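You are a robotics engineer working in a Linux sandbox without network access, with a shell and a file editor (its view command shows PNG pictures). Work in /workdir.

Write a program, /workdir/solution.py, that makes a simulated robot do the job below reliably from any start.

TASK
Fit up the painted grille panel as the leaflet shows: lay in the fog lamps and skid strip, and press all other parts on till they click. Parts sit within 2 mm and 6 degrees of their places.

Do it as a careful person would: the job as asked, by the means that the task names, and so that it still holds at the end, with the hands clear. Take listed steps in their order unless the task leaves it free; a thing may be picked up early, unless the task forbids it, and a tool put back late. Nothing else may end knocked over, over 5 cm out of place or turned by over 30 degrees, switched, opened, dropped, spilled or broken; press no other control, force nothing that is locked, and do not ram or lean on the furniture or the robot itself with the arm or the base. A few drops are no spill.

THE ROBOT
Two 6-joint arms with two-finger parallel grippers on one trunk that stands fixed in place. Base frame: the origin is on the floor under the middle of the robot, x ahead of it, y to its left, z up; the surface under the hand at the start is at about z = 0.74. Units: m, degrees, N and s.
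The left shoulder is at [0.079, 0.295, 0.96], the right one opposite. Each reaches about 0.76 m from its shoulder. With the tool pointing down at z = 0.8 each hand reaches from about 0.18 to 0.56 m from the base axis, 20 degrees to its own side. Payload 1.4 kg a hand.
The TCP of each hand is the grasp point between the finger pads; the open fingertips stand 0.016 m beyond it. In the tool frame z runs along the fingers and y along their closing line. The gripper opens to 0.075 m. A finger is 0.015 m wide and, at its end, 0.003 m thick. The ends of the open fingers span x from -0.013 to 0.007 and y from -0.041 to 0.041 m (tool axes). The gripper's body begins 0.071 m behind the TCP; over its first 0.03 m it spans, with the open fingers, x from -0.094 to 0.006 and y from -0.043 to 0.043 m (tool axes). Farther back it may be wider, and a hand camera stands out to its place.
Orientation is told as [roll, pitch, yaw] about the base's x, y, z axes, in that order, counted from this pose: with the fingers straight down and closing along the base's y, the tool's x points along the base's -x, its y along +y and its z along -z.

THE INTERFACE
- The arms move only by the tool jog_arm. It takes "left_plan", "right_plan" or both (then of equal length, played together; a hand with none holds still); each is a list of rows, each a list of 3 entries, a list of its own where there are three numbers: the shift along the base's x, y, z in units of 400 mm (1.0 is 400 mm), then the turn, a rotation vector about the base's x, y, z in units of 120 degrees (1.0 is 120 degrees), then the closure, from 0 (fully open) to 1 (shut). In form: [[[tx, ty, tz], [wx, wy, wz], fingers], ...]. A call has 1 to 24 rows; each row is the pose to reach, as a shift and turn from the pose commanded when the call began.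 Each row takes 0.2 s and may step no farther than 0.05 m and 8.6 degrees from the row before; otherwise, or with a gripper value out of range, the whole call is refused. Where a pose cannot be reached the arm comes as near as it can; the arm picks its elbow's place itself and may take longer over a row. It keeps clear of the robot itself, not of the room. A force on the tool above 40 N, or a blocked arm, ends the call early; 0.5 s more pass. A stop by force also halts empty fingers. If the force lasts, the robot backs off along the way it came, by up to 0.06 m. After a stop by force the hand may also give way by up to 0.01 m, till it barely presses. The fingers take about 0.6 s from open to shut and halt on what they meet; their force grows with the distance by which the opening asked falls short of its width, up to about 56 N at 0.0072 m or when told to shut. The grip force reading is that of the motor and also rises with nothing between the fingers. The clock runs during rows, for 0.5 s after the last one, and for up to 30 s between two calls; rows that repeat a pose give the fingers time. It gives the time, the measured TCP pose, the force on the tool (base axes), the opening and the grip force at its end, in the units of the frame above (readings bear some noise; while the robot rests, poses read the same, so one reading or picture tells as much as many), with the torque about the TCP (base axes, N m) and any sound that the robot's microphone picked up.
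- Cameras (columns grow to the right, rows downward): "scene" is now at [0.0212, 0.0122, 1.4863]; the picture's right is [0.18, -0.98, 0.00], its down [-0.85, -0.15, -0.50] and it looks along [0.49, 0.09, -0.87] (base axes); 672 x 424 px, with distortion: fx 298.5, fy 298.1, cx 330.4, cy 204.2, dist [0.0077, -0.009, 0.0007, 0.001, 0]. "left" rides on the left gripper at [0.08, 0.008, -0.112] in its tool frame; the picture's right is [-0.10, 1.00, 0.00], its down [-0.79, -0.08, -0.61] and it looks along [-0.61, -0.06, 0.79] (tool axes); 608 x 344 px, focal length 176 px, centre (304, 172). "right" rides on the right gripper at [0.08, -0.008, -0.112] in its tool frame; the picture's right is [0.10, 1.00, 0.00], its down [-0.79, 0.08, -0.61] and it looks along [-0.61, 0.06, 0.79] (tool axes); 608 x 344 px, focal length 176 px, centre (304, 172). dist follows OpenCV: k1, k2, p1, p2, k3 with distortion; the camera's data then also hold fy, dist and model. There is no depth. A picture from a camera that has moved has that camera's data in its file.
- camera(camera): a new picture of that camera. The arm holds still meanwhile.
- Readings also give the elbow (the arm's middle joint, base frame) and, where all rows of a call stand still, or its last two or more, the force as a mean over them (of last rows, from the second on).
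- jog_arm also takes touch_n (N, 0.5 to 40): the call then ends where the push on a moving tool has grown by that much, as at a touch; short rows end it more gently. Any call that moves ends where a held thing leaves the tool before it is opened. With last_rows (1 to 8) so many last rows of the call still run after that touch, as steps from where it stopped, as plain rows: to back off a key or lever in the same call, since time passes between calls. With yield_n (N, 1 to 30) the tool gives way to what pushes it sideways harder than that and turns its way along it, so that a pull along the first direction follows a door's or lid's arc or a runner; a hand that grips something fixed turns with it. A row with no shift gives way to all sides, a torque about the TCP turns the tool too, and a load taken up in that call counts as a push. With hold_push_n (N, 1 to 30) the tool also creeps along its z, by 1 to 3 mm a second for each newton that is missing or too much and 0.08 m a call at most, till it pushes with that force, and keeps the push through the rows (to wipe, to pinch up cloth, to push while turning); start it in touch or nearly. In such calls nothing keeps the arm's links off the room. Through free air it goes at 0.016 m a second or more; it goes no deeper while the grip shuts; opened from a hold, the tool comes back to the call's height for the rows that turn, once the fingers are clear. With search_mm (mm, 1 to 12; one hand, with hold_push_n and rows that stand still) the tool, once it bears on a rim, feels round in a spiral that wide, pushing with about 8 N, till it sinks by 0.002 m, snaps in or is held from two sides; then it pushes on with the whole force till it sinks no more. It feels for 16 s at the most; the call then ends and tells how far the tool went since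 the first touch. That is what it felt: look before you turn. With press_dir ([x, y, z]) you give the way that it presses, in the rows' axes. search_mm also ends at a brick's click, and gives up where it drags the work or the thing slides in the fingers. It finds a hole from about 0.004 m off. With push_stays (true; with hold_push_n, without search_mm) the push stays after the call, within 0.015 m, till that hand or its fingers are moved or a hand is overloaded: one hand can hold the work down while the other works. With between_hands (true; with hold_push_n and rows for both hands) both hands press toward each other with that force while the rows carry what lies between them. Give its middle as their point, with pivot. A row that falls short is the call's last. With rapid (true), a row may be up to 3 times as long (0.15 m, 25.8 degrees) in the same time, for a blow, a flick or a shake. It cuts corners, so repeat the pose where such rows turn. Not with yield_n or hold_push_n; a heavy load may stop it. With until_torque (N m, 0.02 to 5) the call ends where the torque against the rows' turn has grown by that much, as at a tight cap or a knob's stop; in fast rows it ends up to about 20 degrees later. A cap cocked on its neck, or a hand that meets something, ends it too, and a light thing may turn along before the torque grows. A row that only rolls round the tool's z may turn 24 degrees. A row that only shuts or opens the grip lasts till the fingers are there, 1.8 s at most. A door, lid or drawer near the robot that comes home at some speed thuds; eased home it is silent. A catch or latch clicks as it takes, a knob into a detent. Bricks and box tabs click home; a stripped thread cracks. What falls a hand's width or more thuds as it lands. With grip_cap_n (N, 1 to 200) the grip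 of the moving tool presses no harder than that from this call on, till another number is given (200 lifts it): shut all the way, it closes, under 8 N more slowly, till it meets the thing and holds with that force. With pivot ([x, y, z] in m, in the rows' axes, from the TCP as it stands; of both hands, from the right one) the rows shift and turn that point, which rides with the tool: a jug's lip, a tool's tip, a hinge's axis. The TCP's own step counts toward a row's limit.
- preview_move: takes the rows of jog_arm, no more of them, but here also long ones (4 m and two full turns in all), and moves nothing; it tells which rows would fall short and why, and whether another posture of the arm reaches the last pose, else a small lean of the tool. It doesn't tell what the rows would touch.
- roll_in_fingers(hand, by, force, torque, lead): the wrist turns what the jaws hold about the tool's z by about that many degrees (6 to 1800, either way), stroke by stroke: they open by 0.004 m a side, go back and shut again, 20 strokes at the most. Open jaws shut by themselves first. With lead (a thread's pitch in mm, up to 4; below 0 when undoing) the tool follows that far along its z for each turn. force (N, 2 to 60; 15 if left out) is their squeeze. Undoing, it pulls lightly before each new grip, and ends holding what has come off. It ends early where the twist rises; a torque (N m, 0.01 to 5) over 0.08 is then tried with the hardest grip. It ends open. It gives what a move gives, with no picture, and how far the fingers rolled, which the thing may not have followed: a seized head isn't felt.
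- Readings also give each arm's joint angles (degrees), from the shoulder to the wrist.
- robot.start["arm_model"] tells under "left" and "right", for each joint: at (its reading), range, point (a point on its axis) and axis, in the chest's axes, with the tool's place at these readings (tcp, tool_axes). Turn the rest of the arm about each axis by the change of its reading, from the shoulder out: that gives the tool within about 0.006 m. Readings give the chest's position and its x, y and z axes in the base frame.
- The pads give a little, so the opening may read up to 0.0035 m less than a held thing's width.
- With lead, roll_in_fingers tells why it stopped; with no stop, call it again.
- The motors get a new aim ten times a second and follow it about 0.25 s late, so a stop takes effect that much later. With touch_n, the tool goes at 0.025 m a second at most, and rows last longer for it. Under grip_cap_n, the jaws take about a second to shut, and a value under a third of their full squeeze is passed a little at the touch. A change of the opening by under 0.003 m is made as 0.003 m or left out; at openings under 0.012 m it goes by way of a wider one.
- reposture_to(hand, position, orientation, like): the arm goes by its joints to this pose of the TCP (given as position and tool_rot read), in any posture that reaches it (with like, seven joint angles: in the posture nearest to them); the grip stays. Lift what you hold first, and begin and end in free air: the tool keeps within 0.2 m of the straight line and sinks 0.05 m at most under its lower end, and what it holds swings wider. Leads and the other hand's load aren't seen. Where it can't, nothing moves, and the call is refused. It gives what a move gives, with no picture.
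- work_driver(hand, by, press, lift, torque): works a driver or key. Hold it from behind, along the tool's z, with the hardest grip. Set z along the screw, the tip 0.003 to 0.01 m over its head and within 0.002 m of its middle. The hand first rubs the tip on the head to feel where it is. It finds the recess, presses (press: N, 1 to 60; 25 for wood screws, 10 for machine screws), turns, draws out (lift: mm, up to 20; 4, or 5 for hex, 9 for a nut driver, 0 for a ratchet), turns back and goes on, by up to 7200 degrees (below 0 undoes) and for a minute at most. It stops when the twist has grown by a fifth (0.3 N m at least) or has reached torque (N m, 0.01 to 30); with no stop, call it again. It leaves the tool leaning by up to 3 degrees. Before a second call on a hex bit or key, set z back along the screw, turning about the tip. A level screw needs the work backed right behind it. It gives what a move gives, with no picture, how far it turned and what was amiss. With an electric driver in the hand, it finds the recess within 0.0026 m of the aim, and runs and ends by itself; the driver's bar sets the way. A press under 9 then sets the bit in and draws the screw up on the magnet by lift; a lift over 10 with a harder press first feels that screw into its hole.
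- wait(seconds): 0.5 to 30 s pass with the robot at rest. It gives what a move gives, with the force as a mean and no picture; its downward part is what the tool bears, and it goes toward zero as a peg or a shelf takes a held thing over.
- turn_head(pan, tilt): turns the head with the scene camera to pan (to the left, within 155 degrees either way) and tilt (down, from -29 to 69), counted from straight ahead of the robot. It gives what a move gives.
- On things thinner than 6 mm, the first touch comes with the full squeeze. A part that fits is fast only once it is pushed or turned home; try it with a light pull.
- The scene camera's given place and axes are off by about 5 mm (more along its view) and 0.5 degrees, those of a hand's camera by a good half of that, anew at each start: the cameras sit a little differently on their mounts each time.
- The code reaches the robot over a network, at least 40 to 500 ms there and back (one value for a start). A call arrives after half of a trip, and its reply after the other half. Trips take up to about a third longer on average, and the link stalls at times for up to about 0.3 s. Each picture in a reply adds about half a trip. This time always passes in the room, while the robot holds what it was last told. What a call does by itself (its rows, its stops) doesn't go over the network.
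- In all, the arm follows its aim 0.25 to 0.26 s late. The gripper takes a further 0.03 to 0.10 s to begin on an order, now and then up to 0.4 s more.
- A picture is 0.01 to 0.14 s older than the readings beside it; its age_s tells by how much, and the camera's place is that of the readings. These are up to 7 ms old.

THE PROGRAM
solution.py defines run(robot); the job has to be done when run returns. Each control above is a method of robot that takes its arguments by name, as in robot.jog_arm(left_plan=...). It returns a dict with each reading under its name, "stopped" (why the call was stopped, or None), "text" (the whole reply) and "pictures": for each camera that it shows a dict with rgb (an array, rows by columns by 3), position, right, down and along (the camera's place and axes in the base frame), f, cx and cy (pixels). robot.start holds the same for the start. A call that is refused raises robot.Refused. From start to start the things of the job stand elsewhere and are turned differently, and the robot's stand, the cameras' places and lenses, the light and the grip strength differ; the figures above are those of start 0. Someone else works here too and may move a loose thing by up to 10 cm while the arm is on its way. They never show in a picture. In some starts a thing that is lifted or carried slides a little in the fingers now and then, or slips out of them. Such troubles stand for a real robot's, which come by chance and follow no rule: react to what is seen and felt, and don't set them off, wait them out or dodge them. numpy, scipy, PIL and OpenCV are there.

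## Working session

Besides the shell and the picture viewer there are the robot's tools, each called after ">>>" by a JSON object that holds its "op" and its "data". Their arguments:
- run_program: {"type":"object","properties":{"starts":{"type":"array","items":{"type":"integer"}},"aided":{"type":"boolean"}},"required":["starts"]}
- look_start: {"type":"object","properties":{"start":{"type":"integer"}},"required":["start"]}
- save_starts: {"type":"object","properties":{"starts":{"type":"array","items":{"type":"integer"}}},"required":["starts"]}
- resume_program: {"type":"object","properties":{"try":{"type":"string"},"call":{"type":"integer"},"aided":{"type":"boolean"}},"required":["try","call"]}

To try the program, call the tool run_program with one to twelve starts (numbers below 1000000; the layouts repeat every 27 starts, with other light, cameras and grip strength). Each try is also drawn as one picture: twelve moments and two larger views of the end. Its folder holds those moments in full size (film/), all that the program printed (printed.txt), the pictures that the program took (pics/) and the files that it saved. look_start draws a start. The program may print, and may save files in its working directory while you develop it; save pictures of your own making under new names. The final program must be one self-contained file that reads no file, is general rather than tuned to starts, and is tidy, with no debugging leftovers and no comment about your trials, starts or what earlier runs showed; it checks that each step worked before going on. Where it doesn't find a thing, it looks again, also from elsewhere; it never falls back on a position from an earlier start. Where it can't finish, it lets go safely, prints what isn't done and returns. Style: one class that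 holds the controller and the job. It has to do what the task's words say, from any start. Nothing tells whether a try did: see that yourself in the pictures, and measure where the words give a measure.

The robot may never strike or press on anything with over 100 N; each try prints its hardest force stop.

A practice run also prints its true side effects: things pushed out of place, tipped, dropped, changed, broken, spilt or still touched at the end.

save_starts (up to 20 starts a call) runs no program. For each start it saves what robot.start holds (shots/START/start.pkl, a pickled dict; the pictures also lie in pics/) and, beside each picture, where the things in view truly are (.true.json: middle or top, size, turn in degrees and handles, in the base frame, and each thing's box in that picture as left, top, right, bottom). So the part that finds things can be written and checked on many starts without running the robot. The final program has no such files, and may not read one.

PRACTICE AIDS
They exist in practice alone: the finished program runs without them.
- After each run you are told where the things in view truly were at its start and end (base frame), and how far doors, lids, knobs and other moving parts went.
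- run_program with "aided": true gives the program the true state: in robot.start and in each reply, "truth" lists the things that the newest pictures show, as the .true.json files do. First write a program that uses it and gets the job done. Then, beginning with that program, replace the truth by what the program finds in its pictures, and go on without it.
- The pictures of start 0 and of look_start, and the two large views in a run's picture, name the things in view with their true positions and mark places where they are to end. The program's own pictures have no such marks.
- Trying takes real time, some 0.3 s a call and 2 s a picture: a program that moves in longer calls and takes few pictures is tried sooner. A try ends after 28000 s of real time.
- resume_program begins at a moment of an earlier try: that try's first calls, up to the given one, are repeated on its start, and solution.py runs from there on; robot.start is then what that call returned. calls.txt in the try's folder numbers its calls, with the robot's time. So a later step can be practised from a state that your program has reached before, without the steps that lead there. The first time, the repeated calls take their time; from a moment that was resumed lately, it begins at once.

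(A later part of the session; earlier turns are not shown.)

```bash
cd /workdir && wc src/*.py && cat src/f_job.py | head -520
```

```text
  179  1041  7731 src/a_core.py
  140  1103  8545 src/b_shapes.py
  181  1157  9672 src/c_vision.py
  260  1982 14862 src/d_plan.py
  198  1332 10898 src/e_finding.py
  589  3330 30608 src/f_job.py
    7    14   148 src/z_run.py
 1554  9959 82464 total


PARKED = {"left": shift(0.12, 0.56, 1.0) @ turn("z", 70 * DEG) @ FINGERS_DOWN,
          "right": shift(0.12, -0.56, 1.0) @ turn("z", -70 * DEG) @ FINGERS_DOWN}
HEAD_TURNS = [(0, 60), (-12, 55), (12, 64)]
EMPTY_GAP = 2 * MM
TIP_GIVE = 0.5 * MM
EASY_REACH = 0.685
GRIP_SIGMA = [0.6, 0.3, 0.55, 0.5, 0.7, 0.7]
DIP_SPREAD = np.array([0.28, 1.0, 0]) * MM  # the jaws centre a part, so it is mostly off across their closing line


class GrilleFitter:
    """The controller and the job. A step that fails raises RuntimeError and is tried again from a fresh look."""

    def __init__(self, robot):
        self.robot = robot
        self.arms = [SimpleNamespace(name=name, belief=new_belief(STATE_SIGMA), joints=np.zeros(6), play=0.0, moves=0,
                                     opening=WIDEST, held=None, parked=False) for name in SHOULDER]
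        self.ground, self.table = np.zeros(MAP_SIZE, np.float32), np.zeros(MAP_SIZE, bool)
        self.unseen, self.room = np.ones(MAP_SIZE), make_room([], self.ground, self.table, [])
        self.panel, self.head_error, self.attempt = None, None, ("head", shift())
        self.sightings, self.loose, self.fitted, self.blocks, self.failures, self.clicks = [], [], [], [], [], 0
        self.note(robot.start)
        for arm in self.arms:
            arm.belief.mean[GIVE], arm.command = GIVE_MEAN, arm.reading
            arm.mount = inverse(arm.reading) @ read_picture(robot.start["pictures"][arm.name]).pose

    # Moving

    def call(self, control, **arguments):
        """Uses one of the robot's controls, and counts the parts that are heard to click home or come off."""
        try:
            reply = getattr(self.robot, control)(**arguments)
        except self.robot.Refused as refusal:
            raise RuntimeError(f"{control} was refused ({refusal})") from None
        self.clicks += len(re.findall(r"\bsnap\b", reply["text"])) - len(re.findall(r"\bpop\b", reply["text"]))
        return reply

    def note(self, reply):
        for arm in self.arms:
            reading = shift(*reply[arm.name + "_position"])
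            reading[:3, :3] = Rotation.from_euler("xyz", reply[arm.name + "_tool_rot"], degrees=True).as_matrix()
            self.follow(arm, reading @ FINGERS_DOWN)
            arm.gap, arm.force = reply[arm.name + "_gripper_width"], np.array(reply[arm.name + "_wrist_force"])

    def follow(self, arm, reading):
        joints = backward(inverse(SHOULDER[arm.name]) @ reading)
        step = joints - arm.joints
        arm.reading, arm.joints, arm.play = reading, joints, np.clip(arm.play - step[0] / GIVE_MEAN[0], -1, 1)
        keep = np.exp(-norm(step) / 0.6 - min(10 * norm(step), 0.03))
        stretched = 1 + max(50 - joints[2] / DEG, 0) / 8
        loosen(arm.belief, LOCAL, LOCAL_SIGMA * stretched * np.sqrt(1 - keep**2), keep)

    def tool(self, arm, states=None):
        return true_tool(arm, arm.belief.mean if states is None else states, arm.joints)

    def jog(self, arm, goals, speed):
        """Commands a list of poses; raises if the arm is stopped on the way."""
        poses = [arm.command]
        for goal in goals:
            step = to_vector(inverse(poses[-1]) @ goal)
            count = int(max(5 * norm(step[:3]) / speed, norm(step[3:]) / (8 * DEG))) + 1
            poses += list(poses[-1] @ to_pose(np.outer(np.arange(1, count + 1) / count, step)))
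        for first in range(1, len(poses), 24):
            batch = np.array(poses[first:first + 24])
            rows = [[(step[:3] / 0.4).tolist(), (step[3:] / DEG / 120).tolist(), float(max(1 - arm.opening / WIDEST, 0))]
                    for step in difference(batch, arm.command)]
            reply = self.call("jog_arm", **{arm.name + "_plan": rows})
            self.note(reply)
            arm.parked, arm.command = False, batch[-1]
            if reply["stopped"] or "out of reach" in reply["text"]:
                arm.command, arm.moves = arm.reading, 0
                raise RuntimeError(f"the {arm.name} arm was held up ({reply['stopped'] or 'out of reach'})")

    def steer(self, arm, waypoints, speed):
        """Goes through joint readings, leading each joint by its friction. Returns how far off the tool ends."""
        lead = np.clip(backward(inverse(SHOULDER[arm.name]) @ arm.command) - arm.joints, -FRICTION, FRICTION)
        waypoints, commands = np.clip(waypoints, JOINT_LOW, JOINT_HIGH), []
        for last, joints in zip([arm.joints, *waypoints], waypoints):
            sliding = FRICTION * np.sign(joints - last)
            lead = sliding + (lead - sliding) * np.exp(-np.abs(joints - last) / (0.15 * DEG))
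            commands.append(SHOULDER[arm.name] @ forward(joints + lead))
        self.jog(arm, commands + commands[-1:] * 2, speed)
        return difference(arm.reading, SHOULDER[arm.name] @ forward(waypoints[-1]))

    def go(self, arm, *tools, speed=0.06):
        """Takes the tool along straight lines through poses in the room. Returns how far off it ends."""
        route = [self.tool(arm)]
        for tool in tools:
            step = to_vector(inverse(route[-1]) @ tool)
            count = int(6 * norm(step[:3]) / speed) + 1
            route += list(route[-1] @ to_pose(np.outer(np.arange(1, count + 1) / count, step)))
        return self.steer(arm, joints_for(arm, np.array(route[1:])), 0.2)[:3]

    def settle(self, arm, tool, tolerance):
        """Goes to a pose more exactly than friction allows in one move."""
        lead = np.zeros(3)
        for _ in range(5):
            error = self.go(arm, shift(*lead) @ tool) + lead
            if norm(error) < tolerance:
                break
            lead -= 0.6 * np.clip(error, -4 * MM, 4 * MM)

    def set_jaws(self, arm, opening):
        arm.opening = opening
        self.jog(arm, [arm.command] * 5, 0.2)

    def rise(self, arm, height):
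        self.go(arm, shift(z=height) @ self.tool(arm))

    def touch_down(self, arm, tool):
        """Lowers the tool a little past a pose, and farther if need be, until something bears it."""
        for beyond in (6 * MM, 11 * MM, 17 * MM, 24 * MM):
            if self.go(arm, shift(z=-beyond) @ tool, speed=0.04)[2] > 3.2 * MM:
                return
        raise RuntimeError(f"the {arm.name} hand met nothing on its way down")

    def press(self, arm):
        """Bears straight down, harder each time, until there is a click. Then eases off the same way."""
        rest, clicks = arm.joints, self.clicks
        give = yielding(rest)
        most = 0.21 / norm((forward(rest - give) - forward(rest))[:3, 3])
        for force in np.unique(np.minimum([12, 19, 24, 28, 31, 34], most)):
            aim = arm.joints - force * give
            self.jog(arm, [SHOULDER[arm.name] @ forward(aim)] * 3, 0.08)
            if self.clicks > clicks or norm(arm.force) > 30:
                break
        self.jog(arm, SHOULDER[arm.name] @ forward(np.linspace(aim, rest, 5)), 0.12)

    def travel(self, arm, tool):
        for other in self.arms:
            if other is not arm:
                self.park(other)
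        self.attempt = arm.name, tool
        self.cross(arm, joints_for(arm, tool))

    def park(self, arm):
        if not arm.parked:
            self.cross(arm, backward(inverse(SHOULDER[arm.name]) @ PARKED[arm.name]))
            arm.parked = True

    def cross(self, arm, goal):
        """Up, across and down to a posture, drawing the arm in or out if something tall stands in the way."""
        count = int(np.abs((goal - arm.joints) * [1.5, 1, 1, 1, 1, 1]).max() / (6 * DEG)) + 2
        direct = true_tool(arm, arm.belief.mean, np.linspace(arm.joints, goal, count))
        points = np.vstack([finger_points(arm.gap), finger_points(arm.opening), HAND_POINTS])
        if arm.held:
            points = np.vstack([points, apply(self.in_hand(arm), arm.held.kind.shape.points[::5])])
        inward = unit((SHOULDER[arm.name] - direct)[:, :2, 3]) * np.minimum(3 * np.sin(np.linspace(0, np.pi, count)), 1)[:, None]
        routes = []
        for pull in (0, -0.04, 0.04, -0.08, 0.08, -0.14, 0.14, 0.2) if count > 3 else (0,):
            route = shift(*(pull * inward).T) @ direct
            level = (route[:, 2, 3] - clearance(self.room.coarse, apply(route, points))).max() + 0.02
            route[:, 2, 3] = np.maximum(route[:, 2, 3], min(level, 0.87))
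            cramped = np.maximum(0.015 - platform_gap(apply(route, points)), 0).sum()
            blocked = (clearance(self.room.coarse, apply(route, points)) < 0).sum()
            routes.append((abs(pull) + 20 * cramped + blocked, route))
        joints = joints_for(arm, min(routes, key=lambda entry: entry[0])[1])
        descent = joints[-1] + np.outer([0, 0, 0.1, 0.5, 1], goal - joints[-1])
        error = self.steer(arm, np.vstack([joints[:1], joints, descent]), 0.12 if arm.held else 0.22)
        # The robot doesn't tell which pose it was last commanded; moves through free air show it.
        arm.moves += 1
        arm.command = nudged(arm.command, arm.command[:3, 3], error / min(arm.moves, 6))

    # Seeing

    def take_picture(self, camera):
        return read_picture(self.call("camera", camera=camera)["pictures"][camera])

    def hand_bodies(self, arm):
        return [(FINGERS[side], shift(y=side * arm.gap / 2)) for side in FINGERS] + [(PALM, shift())]

    def fixed_bodies(self):
        return [(PANEL, self.panel)] + bodies_of(self.fitted)

    def camera(self, arm, states):
        return self.tool(arm, states) @ arm.mount @ to_pose(states[..., MOUNT])

    def in_view(self, arm, leaving_out):
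        """The bodies that may hide something from a hand's camera, in its frame."""
        if arm.held:
            arm.held.pose = self.part_pose(arm)
        parts = without(self.fitted + self.loose + [arm.held], [None, *leaving_out])
        return moved(inverse(self.camera(arm, arm.belief.mean)), moved(self.tool(arm), self.hand_bodies(arm)) + bodies_of(parts))

    def look(self, arm):
        """Takes a picture with a hand's camera and learns from the panel in it where the hand truly is."""
        picture = self.take_picture(arm.name)
        self.follow(arm, picture.pose @ inverse(arm.mount))
        marks = [part for part in self.fitted if WOOD not in part.kind.shape.colours]
        for doubt, least_share, least_length in ((0, 0.5, 30), (0.25, 0.75, 80)):
            belief = deepcopy(arm.belief)
            for block in (OFFSETS, BASE):
                loosen(belief, block, doubt * STATE_SIGMA[block], 1)
            fit = trace(picture, belief, lambda states: inverse(self.camera(arm, states)),
                        [(PANEL, self.panel)] + bodies_of(marks), self.in_view(arm, marks))
            picture.placed = (fit.share > least_share and fit.length > least_length
                              and fit.surprise < min(3 + fit.length / 60, 14 * fit.share - 4))
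            if picture.placed:
                arm.belief = fit
                break
        picture.pose = self.camera(arm, arm.belief.mean)
        return picture

    def attend(self, arm, pose, about, sigma):
        """Starts a new estimate of the pose of a part: in the room or, if it is held, in the tool's frame."""
        arm.focus = pose, about
        loosen(arm.belief, PART, np.multiply(sigma, [MM, MM, MM, DEG, DEG, DEG]))

    def in_hand(self, arm, states=None):
        return nudged(*arm.focus, (arm.belief.mean if states is None else states)[..., PART])

    def part_pose(self, arm, states=None):
        return self.tool(arm, states) @ self.in_hand(arm, states) if arm.held else self.in_hand(arm, states)

    def sight(self, arm, part):
        """Learns from a new picture where the attended part is against the hand."""
        picture = self.look(arm)
        others = self.in_view(arm, [part]) + [(PANEL, inverse(picture.pose) @ self.panel)]
        fit = trace(picture, arm.belief, lambda states: inverse(self.camera(arm, states)) @ self.part_pose(arm, states),
                    [(part.kind.shape, shift())], others)
        if fit.share > 0.4 and fit.surprise < 8 * fit.share:
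            arm.belief = fit
        part.pose = self.part_pose(arm)

    def calibrate(self, arm):
        """Finds the hand's camera against its fingers, then the arm's errors from views of the panel."""
        side = np.sign(SHOULDER[arm.name][1, 3])
        centre = apply(self.panel, [-0.1 * side, -0.03, 0])
        centre[0] = min(centre[0], 0.45)
        bearing = heading(centre - SHOULDER[arm.name][:3, 3])
        self.travel(arm, shift(0.4, 0.42 * side, 0.86) @ turn("y", 10 * DEG) @ FINGERS_DOWN)
        for opening in (WIDEST, 0.025):
            self.set_jaws(arm, opening)
            fit = trace(self.take_picture(arm.name), arm.belief,
                        lambda states: inverse(arm.mount @ to_pose(states[..., MOUNT])), self.hand_bodies(arm), [])
            if fit.share > 0.5:
                arm.belief = fit
        placed = 0
        for yaw, pitch, height in ((0, -10, 0.11), (70, -10, 0.08), (30, -32, 0.08), (-40, -5, 0.08), (0, 0, 0.13)):
            self.travel(arm, shift(*centre) @ shift(z=height) @ turn("z", bearing + side * yaw * DEG)
                        @ turn("y", pitch * DEG) @ FINGERS_DOWN)
            placed += self.look(arm).placed
            if placed == 4:
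                break
        if placed < 2:
            raise RuntimeError(f"the {arm.name} hand's camera doesn't find the panel")

    def take_stock(self, leaving_out=None):
        """Decides which sighting is which part, and maps all that may be in the way."""
        self.loose = identify(self.sightings, [kind for kind in LEAFLET for _ in self.open_seats(kind)])
        parts = self.loose + [matches[0] for matches in others_than(self.sightings, self.loose) if matches[0].worth > 0.3]
        bodies = self.fixed_bodies() + self.blocks + bodies_of(without(parts, [leaving_out]))
        self.room = make_room(bodies, self.ground, self.table, self.failures)

    def notice(self, picture, hiding=()):
        """Brings the sightings up to date with a picture."""
        view = lay_out(picture, [*self.fixed_bodies(), (PLATFORM, shift()), *hiding])
        view.bulky = set_aside_bulky(view)
        view.present &= ~grown(self.ground > 0, 6 * MM)
        found = find_things(view, [(kind, kind.tilt) for kind in LEAFLET if self.open_seats(kind)])
        self.sightings = merge_sightings(self.sightings, found, view)
        self.unseen *= np.where(view.scanned, np.where(grown(view.present, 0.015), 0.4, 0.04), 1)
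        self.take_stock()
        return view

    def survey(self):
        """Looks over the table from the head, with both arms out of the way."""
        for arm in self.arms:
            self.park(arm)
        pan, tilt = HEAD_TURNS[len(self.failures) % len(HEAD_TURNS)]
        self.call("turn_head", pan=pan, tilt=tilt)
        picture = self.take_picture("scene")
        if self.panel is None:
            self.panel, self.head_error = find_panel(picture)
        picture.pose, self.unseen[:], self.ground[:] = picture.pose @ self.head_error, 1, 0
        view = self.notice(picture)
        self.blocks = find_block(view) or self.blocks
        self.ground, self.table = np.float32((TABLE_Z + 0.25) * view.bulky), ~grown(~view.table, 0.02)
        self.take_stock()

    def view_spots(self, spots, weights, arms, doubted=()):
        """Takes a hand's camera over some spots. Doubted parts count only if they are seen anew."""
        self.sightings = others_than(self.sightings, doubted)
        self.take_stock()
        arm, tool = plan_view(arms, self.room, spots, weights)
        self.travel(arm, tool)
        return self.notice(self.look(arm), moved(self.tool(arm), self.hand_bodies(arm)))

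    def missing(self, kind):
        """Whether a kind is still to be found. A slat's length is only sure once all slats are told apart."""
        return any(self.open_seats(other) and not of_kind(self.loose, other) for other in (SLATS if kind in SLATS else [kind]))

    def look_for(self, kind):
        """Looks with the hands' cameras wherever the table has been seen least, until a part of a kind turns up."""
        spots = MAP_POINTS[::8, ::8]
        for _ in range(3 if of_kind(self.loose, kind) else 10):
            likely = (grown(self.table, 0.07) & (self.room.coarse < TABLE_Z + MM))[::8, ::8] & within_reach(spots) & (spots[..., 0] > 0.16)
            self.view_spots(spots[likely], self.unseen[::8, ::8][likely], self.arms)
            if not self.missing(kind):
                return

    # Handling

    def choose(self, parts):
        """Plans the next carry for whichever of some like parts and whichever of their seats go together best."""
        options = []
        for part in parts:
            self.take_stock(part)
            options += [(plan_carry(self.arms, self.room, part, seat, stopover=False), seat) for seat in self.open_seats(part.kind)]
        plan, seat = min(options, key=lambda option: (option[0].cost, option[0].reach))
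        self.take_stock(plan.part)
        # Half-hidden slats may be mistaken for one another, so one of them is first laid out in the open.
        unsure = [kind for kind in SLATS if self.open_seats(kind) and not any(part.whole for part in of_kind(self.loose, kind))]
        return plan_carry(self.arms, self.room, plan.part, seat, plan.part.kind in unsure[1:] or None)

    def far_parts(self):
        return [part for part in self.loose if not within_reach(middle(part), EASY_REACH)]

    def single_out(self, kind, far=False):
        """Finds a part of a kind, makes sure of it from close by, and returns the plan for it."""
        surveyed = False
        for _ in range(7):
            if self.missing(kind) and not surveyed:
                self.survey()
                surveyed = True
            if self.missing(kind):
                self.look_for(kind)
            if not of_kind(self.loose, kind):
                break
            plan = self.choose(far and of_kind(self.far_parts(), kind) or of_kind(self.loose, kind))
            extent = np.array([max(kind.length, kind.width), kind.width, 0]) / 2 + 0.02
            spots = apply(shift(*middle(plan.part)[:2], TABLE_Z + 0.01) @ turn("z", heading(plan.part.pose[:, 0])),
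                          [extent * (x, y, 0) for x in (-1, -0.5, 0, 0.5, 1) for y in (-1, 0, 1)])
            view = self.view_spots(spots, np.ones(len(spots)), [plan.arm] if plan.cost < 200 else self.arms, [plan.part])
            seen = [part for part in of_kind(self.loose, kind)
                    if part.eye is view.eye and (part.whole or norm(middle(part) - middle(plan.part)) < 8 * MM)]
            if seen:
                plan = self.choose([min(seen, key=lambda part: norm(middle(part) - middle(plan.part)))])
                if np.isinf(plan.cost):
                    raise RuntimeError(f"the {kind.name} is out of reach")
                return plan
        raise RuntimeError(f"no {kind.name} is in sight")

    def astride(self, plan):
        """The pose in which the open fingers stand round a part. If they slant, the lower one gets more room."""
        grasp = plan.part.pose @ plan.approach
        return grasp @ shift(y=-0.01 * grasp[2, 1])

    def hover(self, plan, height):
        """The pose over a part from which the fingers come down round it."""
        grasp = self.astride(plan)
        return shift(z=height - clearance(self.room.coarse, apply(grasp, fingertips(plan.width + 6 * MM)))) @ grasp

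    def feel_table(self, arm, floor):
        """Touches the table with the fingertips to learn their height. Returns whether they got down to it."""
        self.touch_down(arm, floor)
        tips = fingertips(arm.gap)
        tip = tips[apply(self.tool(arm), tips)[:, 2].argmin()]
        fit = adjust(arm.belief, lambda states: apply(self.tool(arm, states), tip)[:, 2:] + TIP_GIVE - TABLE_Z, 0.4 * MM)
        roomy = clearance(self.room.fine, apply(floor, finger_points(arm.gap + 8 * MM) * [1.3, 1, 1])) > 0
        reached = fit.surprise < 3.5 or roomy and lowest(self.tool(arm), tips) < TABLE_Z + 7 * MM
        if reached:
            arm.belief = fit
        return reached

    def straddle(self, plan):
        """Lowers the open fingers round a part and, where the hand has room for it, feels the table with them."""
        arm, part, drift = plan.arm, plan.part, np.zeros(2)
        for _ in range(3):
            self.sight(arm, part)
            grasp = self.astride(plan)
            floor = shift(*-drift, TABLE_Z - lowest(grasp, fingertips(arm.gap))) @ grasp
            self.settle(arm, shift(*-drift) @ self.hover(plan, 0.004), (arm.gap - plan.width) / 5)
            if clearance(self.room.coarse, apply(floor, HAND_POINTS)) < 4 * MM:
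                self.settle(arm, shift(z=max(floor[2, 3] - grasp[2, 3], 0)) @ grasp, 1.3 * MM)
            elif self.feel_table(arm, floor):
                self.sight(arm, part)
            if difference(self.tool(arm), part.pose @ plan.approach)[2] < 2.5 * MM:
                return
            drift += 0.5 * difference(self.tool(arm), grasp)[:2]
            self.go(arm, self.hover(plan, 0.01))
        raise RuntimeError(f"the fingers don't get round the {part.kind.name}")

    def pick(self, plan):
        arm, part, kind = plan.arm, plan.part, plan.part.kind
        low = shift(z=-0.01) @ part.pose @ plan.approach
        spares = [spare for spare in (9 * MM, 12 * MM, 16 * MM)
                  if clearance(self.room.fine, apply(low, finger_points(plan.width + spare + 4 * MM))) > 0]
        self.set_jaws(arm, plan.width + max(spares, default=6 * MM))
        self.take_stock()
        self.travel(arm, self.hover(plan, 0.011))
        yaw_doubt = 8 if part.tilt else 0.3 / kind.length if kind.length else 0
        self.attend(arm, part.pose, middle(part), [3.5, 3.5, 0, 0, 0, yaw_doubt])
        self.straddle(plan)
        self.settle(arm, part.pose @ plan.approach, 1.3 * MM)
        self.set_jaws(arm, 0)
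        if arm.gap < EMPTY_GAP or abs(arm.gap + MM - plan.width) > (1.8 * MM if plan.seat is not None else 0.025):
            raise RuntimeError(f"the fingers missed the {kind.name}")
        slip = to_vector(shift(*-PAD) @ inverse(self.tool(arm)) @ part.pose @ plan.approach @ shift(*PAD))
        arm.held, self.sightings = part, others_than(self.sightings, [part])
        self.take_stock()
        self.attend(arm, nudged(inverse(plan.grip), PAD, slip * [1, 0, 1, 0, 1, 0]), PAD, GRIP_SIGMA)
        if plan.seat is not None:
            self.sight(arm, part)
        arm.taken_from = self.part_pose(arm)
        self.rise(arm, 0.015)

    def check_grip(self, arm):
        """Makes sure that the part is still held, and looks where the hand is."""
        if arm.gap < EMPTY_GAP:
            raise RuntimeError(f"the {arm.held.kind.name} slipped out of the fingers")
        self.look(arm)

    def holding_at(self, arm, pose, height=0.0):
        return shift(z=height) @ pose @ inverse(self.in_hand(arm))

    def let_go(self, arm):
        arm.held = None
        self.set_jaws(arm, arm.gap + 0.009)
        self.rise(arm, 0.035)

    def put_down(self, arm, pose):
        part = arm.held
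        self.travel(arm, self.holding_at(arm, pose, 0.02))
        self.check_grip(arm)
        self.touch_down(arm, self.holding_at(arm, pose))
        self.rise(arm, 0.5 * MM)
        part.pose = shift(*difference(self.part_pose(arm), pose)[:2]) @ pose
        self.let_go(arm)
        self.sightings.append([part])
        self.take_stock()

    def dip(self, arm, pose):
        """Lowers the held part toward a pose until it bears lightly on whatever is there. Returns how far off it is."""
        kind = arm.held.kind
        heights = kind.stub + np.array([4, 3, -18 if kind in SLATS else -13]) * MM
        lift = max(heights[0] - difference(self.part_pose(arm), pose)[2], 0)
        self.go(arm, shift(z=lift) @ self.tool(arm), *[self.holding_at(arm, pose, height) for height in heights], speed=0.035)
        self.check_grip(arm)
        return difference(self.part_pose(arm), pose)

    def slide_in(self, arm, pose):
        """Slides the held strip to and fro, low end first. Returns whether the ends of its recess stop it."""
        places = [to_vector(inverse(pose) @ self.part_pose(arm))]
        for along in np.copysign(1, places[0][4]) * np.array([0.02, -0.024, 0.02]):
            self.go(arm, *[self.holding_at(arm, pose @ shift(x), -6 * MM) for x in (0, along)])
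            self.check_grip(arm)
            places.append(to_vector(inverse(pose) @ self.part_pose(arm)))
            if len(places) > 2 and abs(places[-1][0] - places[-2][0]) < 3.5 * MM:
                return True
        return False

    def insert(self, plan):
        """Dips the held part at its seat, and at points round it, until it sinks in."""
        arm, kind, clicks = plan.arm, plan.part.kind, self.clicks
        self.travel(arm, self.holding_at(arm, plan.end, kind.stub + 0.016))
        self.check_grip(arm)
        self.go(arm, self.holding_at(arm, plan.end, kind.stub + 0.005))
        self.check_grip(arm)
        drift = 0.3 * difference(self.part_pose(arm), plan.end) * [1, 1, 0, 0, 0, 1]
        closing = turn("z", heading(self.tool(arm)[:, 1]))
        for dip in range(14):
            aim = shift(*apply(closing, DIP_SPREAD * dip**0.5 * turn("z", 2.4 * dip)[:3, 1])) @ plan.end
            error = self.dip(arm, nudged(aim, aim[:3, 3], -drift))
            drift += 0.35 * error * [1, 1, 0, 0, 0, 1] / max(norm(error[:2]) / (4 * MM), 1)
            if kind is SKID_STRIP:
                sunk = error[2] < kind.stub - 0.3 * MM and self.slide_in(arm, plan.end)
            else:
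                sunk = self.clicks > clicks or error[2] < kind.stub * (0.33 + 0.03 * dip if kind in SLATS else 0.5)
            if sunk and norm(difference(self.part_pose(arm), plan.end)[:2]) < 6.5 * MM:
                height = difference(self.part_pose(arm), aim)[2]
                self.go(arm, self.holding_at(arm, self.part_pose(arm), -height - 2 * MM), speed=0.035)
                return
        raise RuntimeError(f"the {kind.name} doesn't go in")

    def click_due(self):
        return self.clicks < sum(len(part.kind.clips) > 0 for part in self.fitted)

    def push_home(self, part):
        """Presses a part that lies in its seat with the fingertips."""
        opening = 0.047 if part.kind is LAMP_RING else 0.0
        self.take_stock()
        arm, tool = plan_press(self.arms, self.room, part, opening)
        self.set_jaws(arm, opening)
        self.travel(arm, shift(z=0.014) @ tool)
        self.look(arm)
        self.settle(arm, shift(z=0.009) @ tool, 2 * MM)
        self.touch_down(arm, tool)
        self.press(arm)
        self.rise(arm, 0.02)
        if self.click_due():
            self.report(f"the {part.kind.name} didn't click")

    def take_back(self, plan):
        """Grips the last part again in its seat, just as it was held when it went in."""
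        arm = plan.arm
        self.set_jaws(arm, plan.width + 0.011)
        self.travel(arm, shift(z=0.025) @ plan.left_at)
        self.look(arm)
        for height in (0.015, 0):
            self.settle(arm, shift(z=height) @ plan.left_at, 1.3 * MM)
        self.set_jaws(arm, 0)
        arm.held = self.fitted.pop()
        self.attend(arm, inverse(plan.grip), PAD, GRIP_SIGMA)
        self.take_stock()

    # The job

    def open_seats(self, kind):
        taken = [part.pose for part in of_kind(self.fitted, kind)]
        return [seat for seat in self.panel @ kind.seats if not any(np.allclose(seat, pose) for pose in taken)]

    def fetch_far_parts(self):
        """Brings the farthest parts nearer while the bare panel still leaves the hands room to reach across it."""
        for kind in [part.kind for part in self.far_parts()]:
            plan = self.single_out(kind, far=True)
            if plan.seat is None:
                self.pick(plan)
```

```bash
cd /workdir && cat src/f_job.py | tail -n +521
```

```text
                self.put_down(plan.arm, plan.end)

    def lay_in(self, kind):
        """Takes one part of a kind to a seat, putting it down for a better grip on the way if need be."""
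        for _ in range(4):
            plan = self.single_out(kind)
            self.pick(plan)
            if plan.seat is not None:
                self.insert(plan)
                plan.part.pose, plan.left_at, plan.arm.held = plan.seat, self.tool(plan.arm), None
                self.fitted.append(plan.part)
                return plan
            self.put_down(plan.arm, plan.end)
        raise RuntimeError(f"the {kind.name} can't be gripped as its seat needs")

    def free_hands(self):
        for arm in self.arms:
            if arm.held and arm.gap > EMPTY_GAP:
                self.rise(arm, 0.03)
                self.put_down(arm, arm.taken_from)
            elif not arm.parked:
                self.let_go(arm)
        self.take_stock()

    def report(self, trouble):
        """Tells of a mishap, and keeps the pose that led to it so that the next plan avoids it."""
        print(f"Trouble: {trouble}.")
        self.failures.append(self.attempt)

    def persist(self, step, *arguments):
        """Does a step, trying again in another way after each mishap."""
        for attempt in range(6):
            try:
                if attempt:
                    self.free_hands()
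                return step(*arguments)
            except (RuntimeError, ValueError) as trouble:
                self.report(trouble)
        raise RuntimeError("too many mishaps")

    def fit(self, kind):
        """Lays a part in and presses it home. One that won't click is taken out and laid in anew."""
        for _ in range(3):
            plan = self.persist(self.lay_in, kind)
            self.persist(self.free_hands)
            for _ in range(2):
                if self.click_due():
                    self.persist(self.push_home, plan.part)
            if not self.click_due():
                return
            self.persist(self.take_back, plan)
            self.persist(self.free_hands)
        raise RuntimeError(f"the {kind.name} doesn't click")

    def run(self):
        try:
            self.persist(self.survey)
            for arm in self.arms:
                self.persist(self.calibrate, arm)
            self.persist(self.fetch_far_parts)
            for kind in LEAFLET:
                for _ in kind.seats:
                    self.fit(kind)
        except RuntimeError:
            self.persist(self.free_hands)
            names = [kind.name for kind in LEAFLET for _ in kind.seats]
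            print("Not done:", ", ".join(names[len(self.fitted) - self.click_due():]))
        for arm in self.arms:
            self.persist(self.park, arm)
```

```bash
cd /workdir && cat src/d_plan.py
```

```text
# Planning. The room is a map of heights; a plan is one carry, with one hand and one grip.

MAP_CELL, MAP_CORNER, MAP_SIZE = 1.5 * MM, np.array([0.0, -0.9]), (700, 1200)
MAP_POINTS = np.dstack([*(np.indices(MAP_SIZE).T * MAP_CELL + MAP_CORNER).T, np.full(MAP_SIZE, TABLE_Z)])
PLATFORM = make_shape([], [(prism(oblong(344, 896), 800, 875), BLACK)])
PLATFORM_LOW, PLATFORM_HIGH = np.array([-1, -0.44, 0.8]), np.array([0.166, 0.44, 0.875])
FINGER_LENGTH = FINGER_SECTIONS[0][0] * MM
PAD = np.array([0.5, 0, 13]) * MM
PADS_DOWN = FINGERS_DOWN @ shift(*-PAD)
WIDEST = 0.075
STOPOVER_COST = 25


def finger_points(gap):
    """Points on the outside of both fingers, in the tool's frame."""
    sections = np.array(FINGER_SECTIONS)[::-1]
    levels = [16.9, 12, 5, -3, -11, -20, -32, -46, -66]
    back, front, inner, outer = (np.interp(levels, sections[:, 0], column) for column in sections.T[1:])
    around = [(front, inner), (front, outer), ((front + back) / 2, 0.8 * outer), (back, inner + 2.5)]
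    half = min(gap, WIDEST) / 2 / MM
    return np.vstack([np.column_stack([x, side * (y + half), levels]) for side in (1, -1) for x, y in around]) * MM


def fingertips(gap):
    return finger_points(gap)[::9]


def hand_points():
    """Points on the gripper's body, the wrist and the hand camera, in the tool's frame."""
    body = prism([(x, y) for x in np.linspace(-94, 6, 5) for y in np.linspace(-43, 43, 5)], -101, -71)
    wrist = prism(circle(70, -44)[::3], -135, -175)
    camera = prism([(x, y) for x in (-13, 0, 13) for y in (-16, 0, 16)], -22, 0)
    return np.vstack([body, wrist, apply(shift(80, 0, -112) @ turn("y", -38 * DEG), camera)]) * MM


HAND_POINTS = hand_points()


def platform_gap(points):
    return np.maximum(points - PLATFORM_HIGH, PLATFORM_LOW - points).max(-1).min(-1)


def map_cells(points):
    cells = np.clip((points[..., :2] - MAP_CORNER) / MAP_CELL + 0.5, 0, np.subtract(MAP_SIZE, 1)).astype(np.int32)
    return cells[..., 0], cells[..., 1]


def grown(mask, radius):
    return cv2.distanceTransform(np.uint8(~mask), cv2.DIST_L2, 3) * MAP_CELL <= radius


def make_room(bodies, ground, table, failures):
    """The heights of some bodies (fine), the same with the table and a margin (coarse), and the poses that failed."""
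    heights = ground.copy()
    solids = [apply(pose, solid) for shape, pose in bodies for solid in shape.solids]
    for solid in sorted(solids, key=lambda corners: corners[:, 2].max()):
        cv2.fillConvexPoly(heights, cv2.convexHull(np.column_stack(map_cells(solid)[::-1])), solid[:, 2].max())
    return SimpleNamespace(fine=heights, coarse=np.maximum(cv2.dilate(heights, np.ones((17, 17), np.uint8)), TABLE_Z),
                           table=table, failures=failures, random=np.random.default_rng(len(failures)))


def clearance(heights, points):
    return (points[..., 2] - heights[map_cells(points)]).min(-1)


def lowest(pose, points):
    return apply(pose, points)[..., 2].min(-1)


def heading(vectors):
    return np.arctan2(vectors[..., 1], vectors[..., 0])


def within_reach(points, reach=0.75):
    return np.min([norm(points[..., :2] - shoulder[:2, 3]) for shoulder in SHOULDER.values()], 0) < reach


def lying(kind, x, y, yaw, tilt):
    """Pose of a part on the table, with its middle over x and y."""
    rest = turn("x", tilt) @ shift(z=-kind.height / 2)
    return shift(x, y, TABLE_Z - lowest(rest, kind.shape.corners)) @ turn("z", yaw) @ rest


def pose_costs(arm, room, tools, widths):
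    """How awkward it is to bring the tool down into each of these poses; infinite where it cannot be done."""
    costs, widths = np.full(len(tools), np.inf), np.broadcast_to(widths, len(tools))
    chosen = np.flatnonzero(tools[:, 2, 2] < -0.45)
    for rise in (0.04, -0.012, 0):
        joints = joints_for(arm, shift(z=rise) @ tools[chosen])
        slack = np.minimum(joints - JOINT_LOW, JOINT_HIGH - joints) / DEG
        chosen, joints, slack = (values[slack.min(1) > 3] for values in (chosen, joints, slack))
    tools, read = tools[chosen], SHOULDER[arm.name] @ forward(joints)
    lean = np.arccos(np.minimum(-tools[:, 2, 2], 1)) / DEG
    cost = (lean / 15) ** 2 + np.maximum(lean - 38, 0) + 120 * np.abs(tools[:, 2, 1])
    cost += (np.maximum(60 - joints[:, 2] / DEG, 0) / 7) ** 2 + 0.5 * np.maximum(10 - slack.min(1), 0)
    headroom = clearance(room.coarse, apply(tools, HAND_POINTS)) / MM
    cost += np.where(headroom < 4, np.inf, np.maximum(15 - headroom, 0))
    for width in np.unique(widths[chosen]):
        same = widths[chosen] == width
        points = np.vstack([finger_points(width + 12 * MM), HAND_POINTS])
        gap = np.minimum(platform_gap(apply(tools[same], points)) + 3 * MM, platform_gap(apply(read[same], points))) / MM
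        cost[same] += np.where(gap < 2, np.inf, 1.5 * np.maximum(30 - gap, 0))
        for spare, penalty in ((2, 60), (7, 30), (13, 10), (22, 3)):
            points = apply(tools[same], finger_points(width + spare * MM))
            cost[same] += penalty * (clearance(room.fine, points) < 0.5 * MM)
        cost[same] += np.where(lowest(tools[same], fingertips(width)) < TABLE_Z + 0.5 * MM, np.inf, 0)
    for name, failed in room.failures:
        alike = np.exp(-(norm((tools - failed)[:, :3, 0]) / 0.4) ** 2) * (norm((tools - failed)[:, :2, 3]) < 0.025)
        cost += 30 * (name == arm.name) * alike
    costs[chosen] = cost
    return costs


def best_pose(arms, costs, tools):
    """The hand and the pose of least cost, from a row of costs for each arm."""
    hand, index = np.unravel_index(np.argmin(costs), np.shape(costs))
    if np.isinf(costs[hand][index]):
        raise RuntimeError("neither hand can get there")
    return arms[hand], tools[index]


def plan_view(arms, room, spots, weights):
    """The hand and its pose whose camera shows the most of some spots on the table, from near and steeply above."""
    count, uniform = 1500, room.random.uniform
    tools = turn("z", uniform(-3, 3, count)) @ turn("y", uniform(-0.6, 0.3, count)) @ turn("x", uniform(-0.8, 0.8, count) ** 3)
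    tools = tools @ FINGERS_DOWN
    rays = unit(np.column_stack([uniform(-0.7, 0.7, count), uniform(-0.8, -0.3, count), np.ones(count)]))
    ahead = (tools @ arms[0].mount @ shift(*rays.T * uniform(0.15, 0.3, count)))[:, :3, 3]
    tools = shift(*(room.random.choice(spots, count, p=weights / weights.sum()) - ahead).T) @ tools
    tools = tools[clearance(np.maximum(room.coarse, PANEL_Z), apply(tools, finger_points(WIDEST))) > 0.02]
    costs = np.array([pose_costs(arm, room, tools, arm.gap) + 30 * arm.parked for arm in arms])
    for hand, index in np.argwhere(np.isfinite(costs)):
        camera = tools[index] @ arms[hand].mount
        across, down, depth = apply(inverse(camera), spots).T
        lines = camera[:3, 3] - spots
        between = spots[:, None] + lines[:, None] * np.linspace(0.15, 0.9, 12)[:, None] ** 2
        shown = (np.abs(across) < 1.4 * depth) & (down > -0.9 * depth) & (down < -0.2 * depth)
        shown &= (clearance(room.fine, between) > 0) & (platform_gap(between) > 0.01)
        worth = np.clip(3 * unit(lines)[:, 2] - 1.7, 0, 1) * np.sqrt(0.17 / np.maximum(depth, 0.17))
        costs[hand, index] -= 300 * np.average(shown * worth, weights=weights)
    return best_pose(arms, costs, tools)


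def plan_press(arms, room, part, opening):
    """The hand and its pose whose fingertips bear best on a part in its seat."""
    kind = part.kind
    hands = (turn("z", np.arange(0, 360, 15) * DEG)[:, None] @ turn("y", np.arange(-48, 13, 3) * DEG)).reshape(-1, 4, 4)
    hands = hands @ FINGERS_DOWN
    hands = hands @ shift(np.clip(hands[:, 2, 0] / 0.1, -1, 1) * 5 * MM, 0, -FINGER_LENGTH)
    tools = (part.pose @ shift(kind.clips, 0, kind.height)[:, None] @ hands).reshape(-1, 4, 4)
    costs = []
    for arm in arms:
        softness = np.square(yielding(joints_for(arm, tools))) @ STIFFNESS / MM
        costs.append(pose_costs(arm, room, shift(z=5 * MM) @ tools, opening) + 3 * arm.parked
                     + 8 * np.maximum(softness - 5, 0) + np.repeat(np.abs(kind.clips) / 0.018, len(hands)) ** 3)
    return best_pose(arms, costs, tools)


def flat_grips(kind, tilt):
    """Tool poses in the part's frame, with the width between the jaws and a cost for each."""
    grips = []
    for across, width, cost in ((shift(), kind.width, 0), (turn("z", 90 * DEG), kind.length, 25 * (kind.length > 0.06)),
                                (turn("x", 90 * DEG), kind.height, 15), (turn("x", -90 * DEG), kind.height, 15)):
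        for from_end in (0.025, 0.055, 0.085) if kind in SLATS else (kind.length / 2,):
            along = min(from_end - kind.length / 2, 0)
            for pitch in np.arange(-180, 180, 4) * DEG if 0 < width < WIDEST else ():
                hand = across @ turn("y", pitch) @ PADS_DOWN
                level = kind.sunk + 2.5 * MM - lowest(hand, fingertips(0))
                if across[2, 2] < 0.5:
                    level = kind.height / 2
                elif tilt or abs(pitch) > 45 * DEG:
                    level = kind.sunk + min(5 * MM, 0.35 * (kind.height - kind.sunk))
                if tilt or hand[2, 2] < -0.45 and across[2, 2] > 0.5:
                    grips.append((shift(along, 0, level) @ hand, width, cost + (along / 0.03) ** 2))
    return [np.array(column) for column in zip(*grips)]


def skew_grips(arms, room, part):
    """Grips that take a part by its edges. They only serve to fetch it from where no flat grip reaches."""
    kind, uniform, count = part.kind, room.random.uniform, 50000
    bearings = room.random.choice([heading((part.pose - shoulder)[:, 3]) for shoulder in SHOULDER.values()], count)
    hands = (turn("z", bearings + uniform(-1.2, 1.2, count) ** 3) @ turn("y", uniform(-1.05, 0.5, count))
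             @ turn("z", uniform(-2.1, 2.1, count)) @ PADS_DOWN)
    facing, slant = heading(hands[..., 1]) - 90 * DEG, np.arcsin(np.abs(hands[:, 2, 1]))
    twist = ((facing - heading(part.pose[:, 0]) + 45 * DEG) % (90 * DEG) - 45 * DEG) * bool(kind.length or part.tilt)
    sides = turn("z", facing - twist)
    if kind.length > 0.1:
        hands, twist = turn("z", -twist) @ hands, 0
    x, y, z = apply(inverse(sides) @ part.pose, kind.shape.corners[ConvexHull(kind.shape.corners).vertices]).T
    walls = [y < y.min(0) + 1.6 * MM, y > y.max(0) - 1.6 * MM]
    foot, top = np.where(walls, z, 1).min(1).max(0), np.where(walls, z, 0).max(1).min(0)
    breadth = np.minimum(np.ptp(y, axis=0), 7 * MM if kind is LAMP_RING else 1)
    widths = (breadth / np.cos(slant) + np.ptp(x, axis=0) * np.abs(twist) / 2).round(3)
    # The upper pad has to get below the top edge while the lower fingertip stays above the table.
    highest = top - breadth / 2 * np.tan(slant)
    level = np.maximum(np.minimum(highest - 2 * MM, (foot + top) / 2),
                       TABLE_Z + 0.5 * MM - lowest(hands, fingertips(0)) + (widths / 2 + 3 * MM) * np.sin(slant))
    level += np.maximum(highest + MM - level, 0) * uniform(0, 1, count) ** 2
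    along = uniform(-0.3, 0.3, count) * kind.length * (kind.length > 0.1)
    tools = sides @ shift(np.average(x, 0, walls[0]) + along, y.min(0) + breadth / 2, level) @ inverse(sides) @ hands
    extra = 40 + (twist * max(kind.length, 0.03) / (5 * MM)) ** 2 + (along / 0.03) ** 2
    extra += np.where(widths > WIDEST - 8 * MM, np.inf, 4 * np.maximum((level - highest) / MM + 2.5, 0) ** 2)
    chosen = np.flatnonzero(extra < 400)
    costs = extra[chosen] + np.min([pose_costs(arm, room, tools[chosen], widths[chosen]) for arm in arms], 0)
    return [column[chosen[np.argsort(costs)[:10]]] for column in (inverse(part.pose) @ tools, widths, extra)]


def grip_costs(arms, room, grips, widths, poses, slant):
    """For each row of like poses of a part, each arm and each grip: the least cost, and the pose that has it.

    slant: how far the closing line of each grip may be from level, as a sine.
    """
    tools = poses[:, :, None] @ grips
    usable = np.abs(tools[..., 2, 1]) < slant
    costs = np.full((len(arms), *usable.shape), np.inf)
    costs[:, usable] = [pose_costs(arm, room, tools[usable], np.broadcast_to(widths, usable.shape)[usable]) for arm in arms]
    costs = costs.swapaxes(0, 1)
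    return costs.min(2), poses[np.arange(len(poses))[:, None, None], costs.argmin(2)]


def free_places(room, kind, tilt):
    """Some poses in which a part can be put down in between."""
    random = room.random
    poses = lying(kind, random.uniform(0.23, 0.62, 4000), random.normal(0, 0.28, 4000), random.uniform(0, 7, 4000), tilt)
    free = room.table & ~grown(room.fine > 0, 0.025)
    return poses[free[map_cells(apply(poses, kind.shape.points[::5]))].all(1)][:80]


def plan_carry(arms, room, part, seat, stopover=None):
    """The first carry of the easiest way to bring a part to a seat.

    stopover: whether the part is put down on the way; if this is left out, it is where that helps.
    """
    kind = part.kind
    leans = shift(z=-lowest(kind.leans, kind.shape.corners)) @ kind.leans
    lift = shift(z=(5 if part.tilt else 3) * MM)
    grips, widths, extra = flat_grips(kind, part.tilt)
    seating, seated = grip_costs(arms, room, grips, widths, lift @ seat @ (kind.turns[:, None] @ leans).reshape(1, -1, 4, 4), 1)
    costs, poses = grip_costs(arms, room, grips, widths, part.pose @ kind.turns[None], 0.05)
    totals, ends = costs + extra + seating, inverse(lift) @ seated
    if stopover or stopover is None and totals.min() > min(STOPOVER_COST + (seating + extra).min() + costs.min(), 80):
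        flat = len(grips)
        if (costs + extra).min() > 50:
            grips, widths, extra = map(np.concatenate, zip((grips, widths, extra), skew_grips(arms, room, part)))
        places = np.vstack([[part.pose], free_places(room, kind, part.tilt)])
        costs, poses = grip_costs(arms, room, grips, widths, places[:, None] @ kind.turns, 0.05 + (np.arange(len(grips)) >= flat))
        detour = STOPOVER_COST + 15 * (norm((places - seat)[:, :2, 3]) + norm((places - part.pose)[:, :2, 3]))
        # What it costs to end a carry at the seat (row 0) or at a place, with all that is still to do from there.
        onward, ends = np.full(costs.shape, np.inf), poses.copy()
        onward[:1, :, :flat], ends[:1, :, :flat] = seating, inverse(lift) @ seated
        for _ in range(2):
            onward[1:] = (costs + (detour + (costs + extra + onward.min(0)).min((1, 2)))[:, None, None])[1:]
        totals = costs[0] + extra + onward
        totals[0] += 500 if stopover else 0
    goal, hand, grip = np.unravel_index(totals.argmin(), totals.shape)
    return SimpleNamespace(cost=totals.min(), reach=costs[0].min(), arm=arms[hand], part=part, grip=grips[grip],
                           width=widths[grip], approach=inverse(part.pose) @ poses[0, hand, grip] @ grips[grip],
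                           end=ends[goal, hand, grip], seat=None if goal else seat)
```

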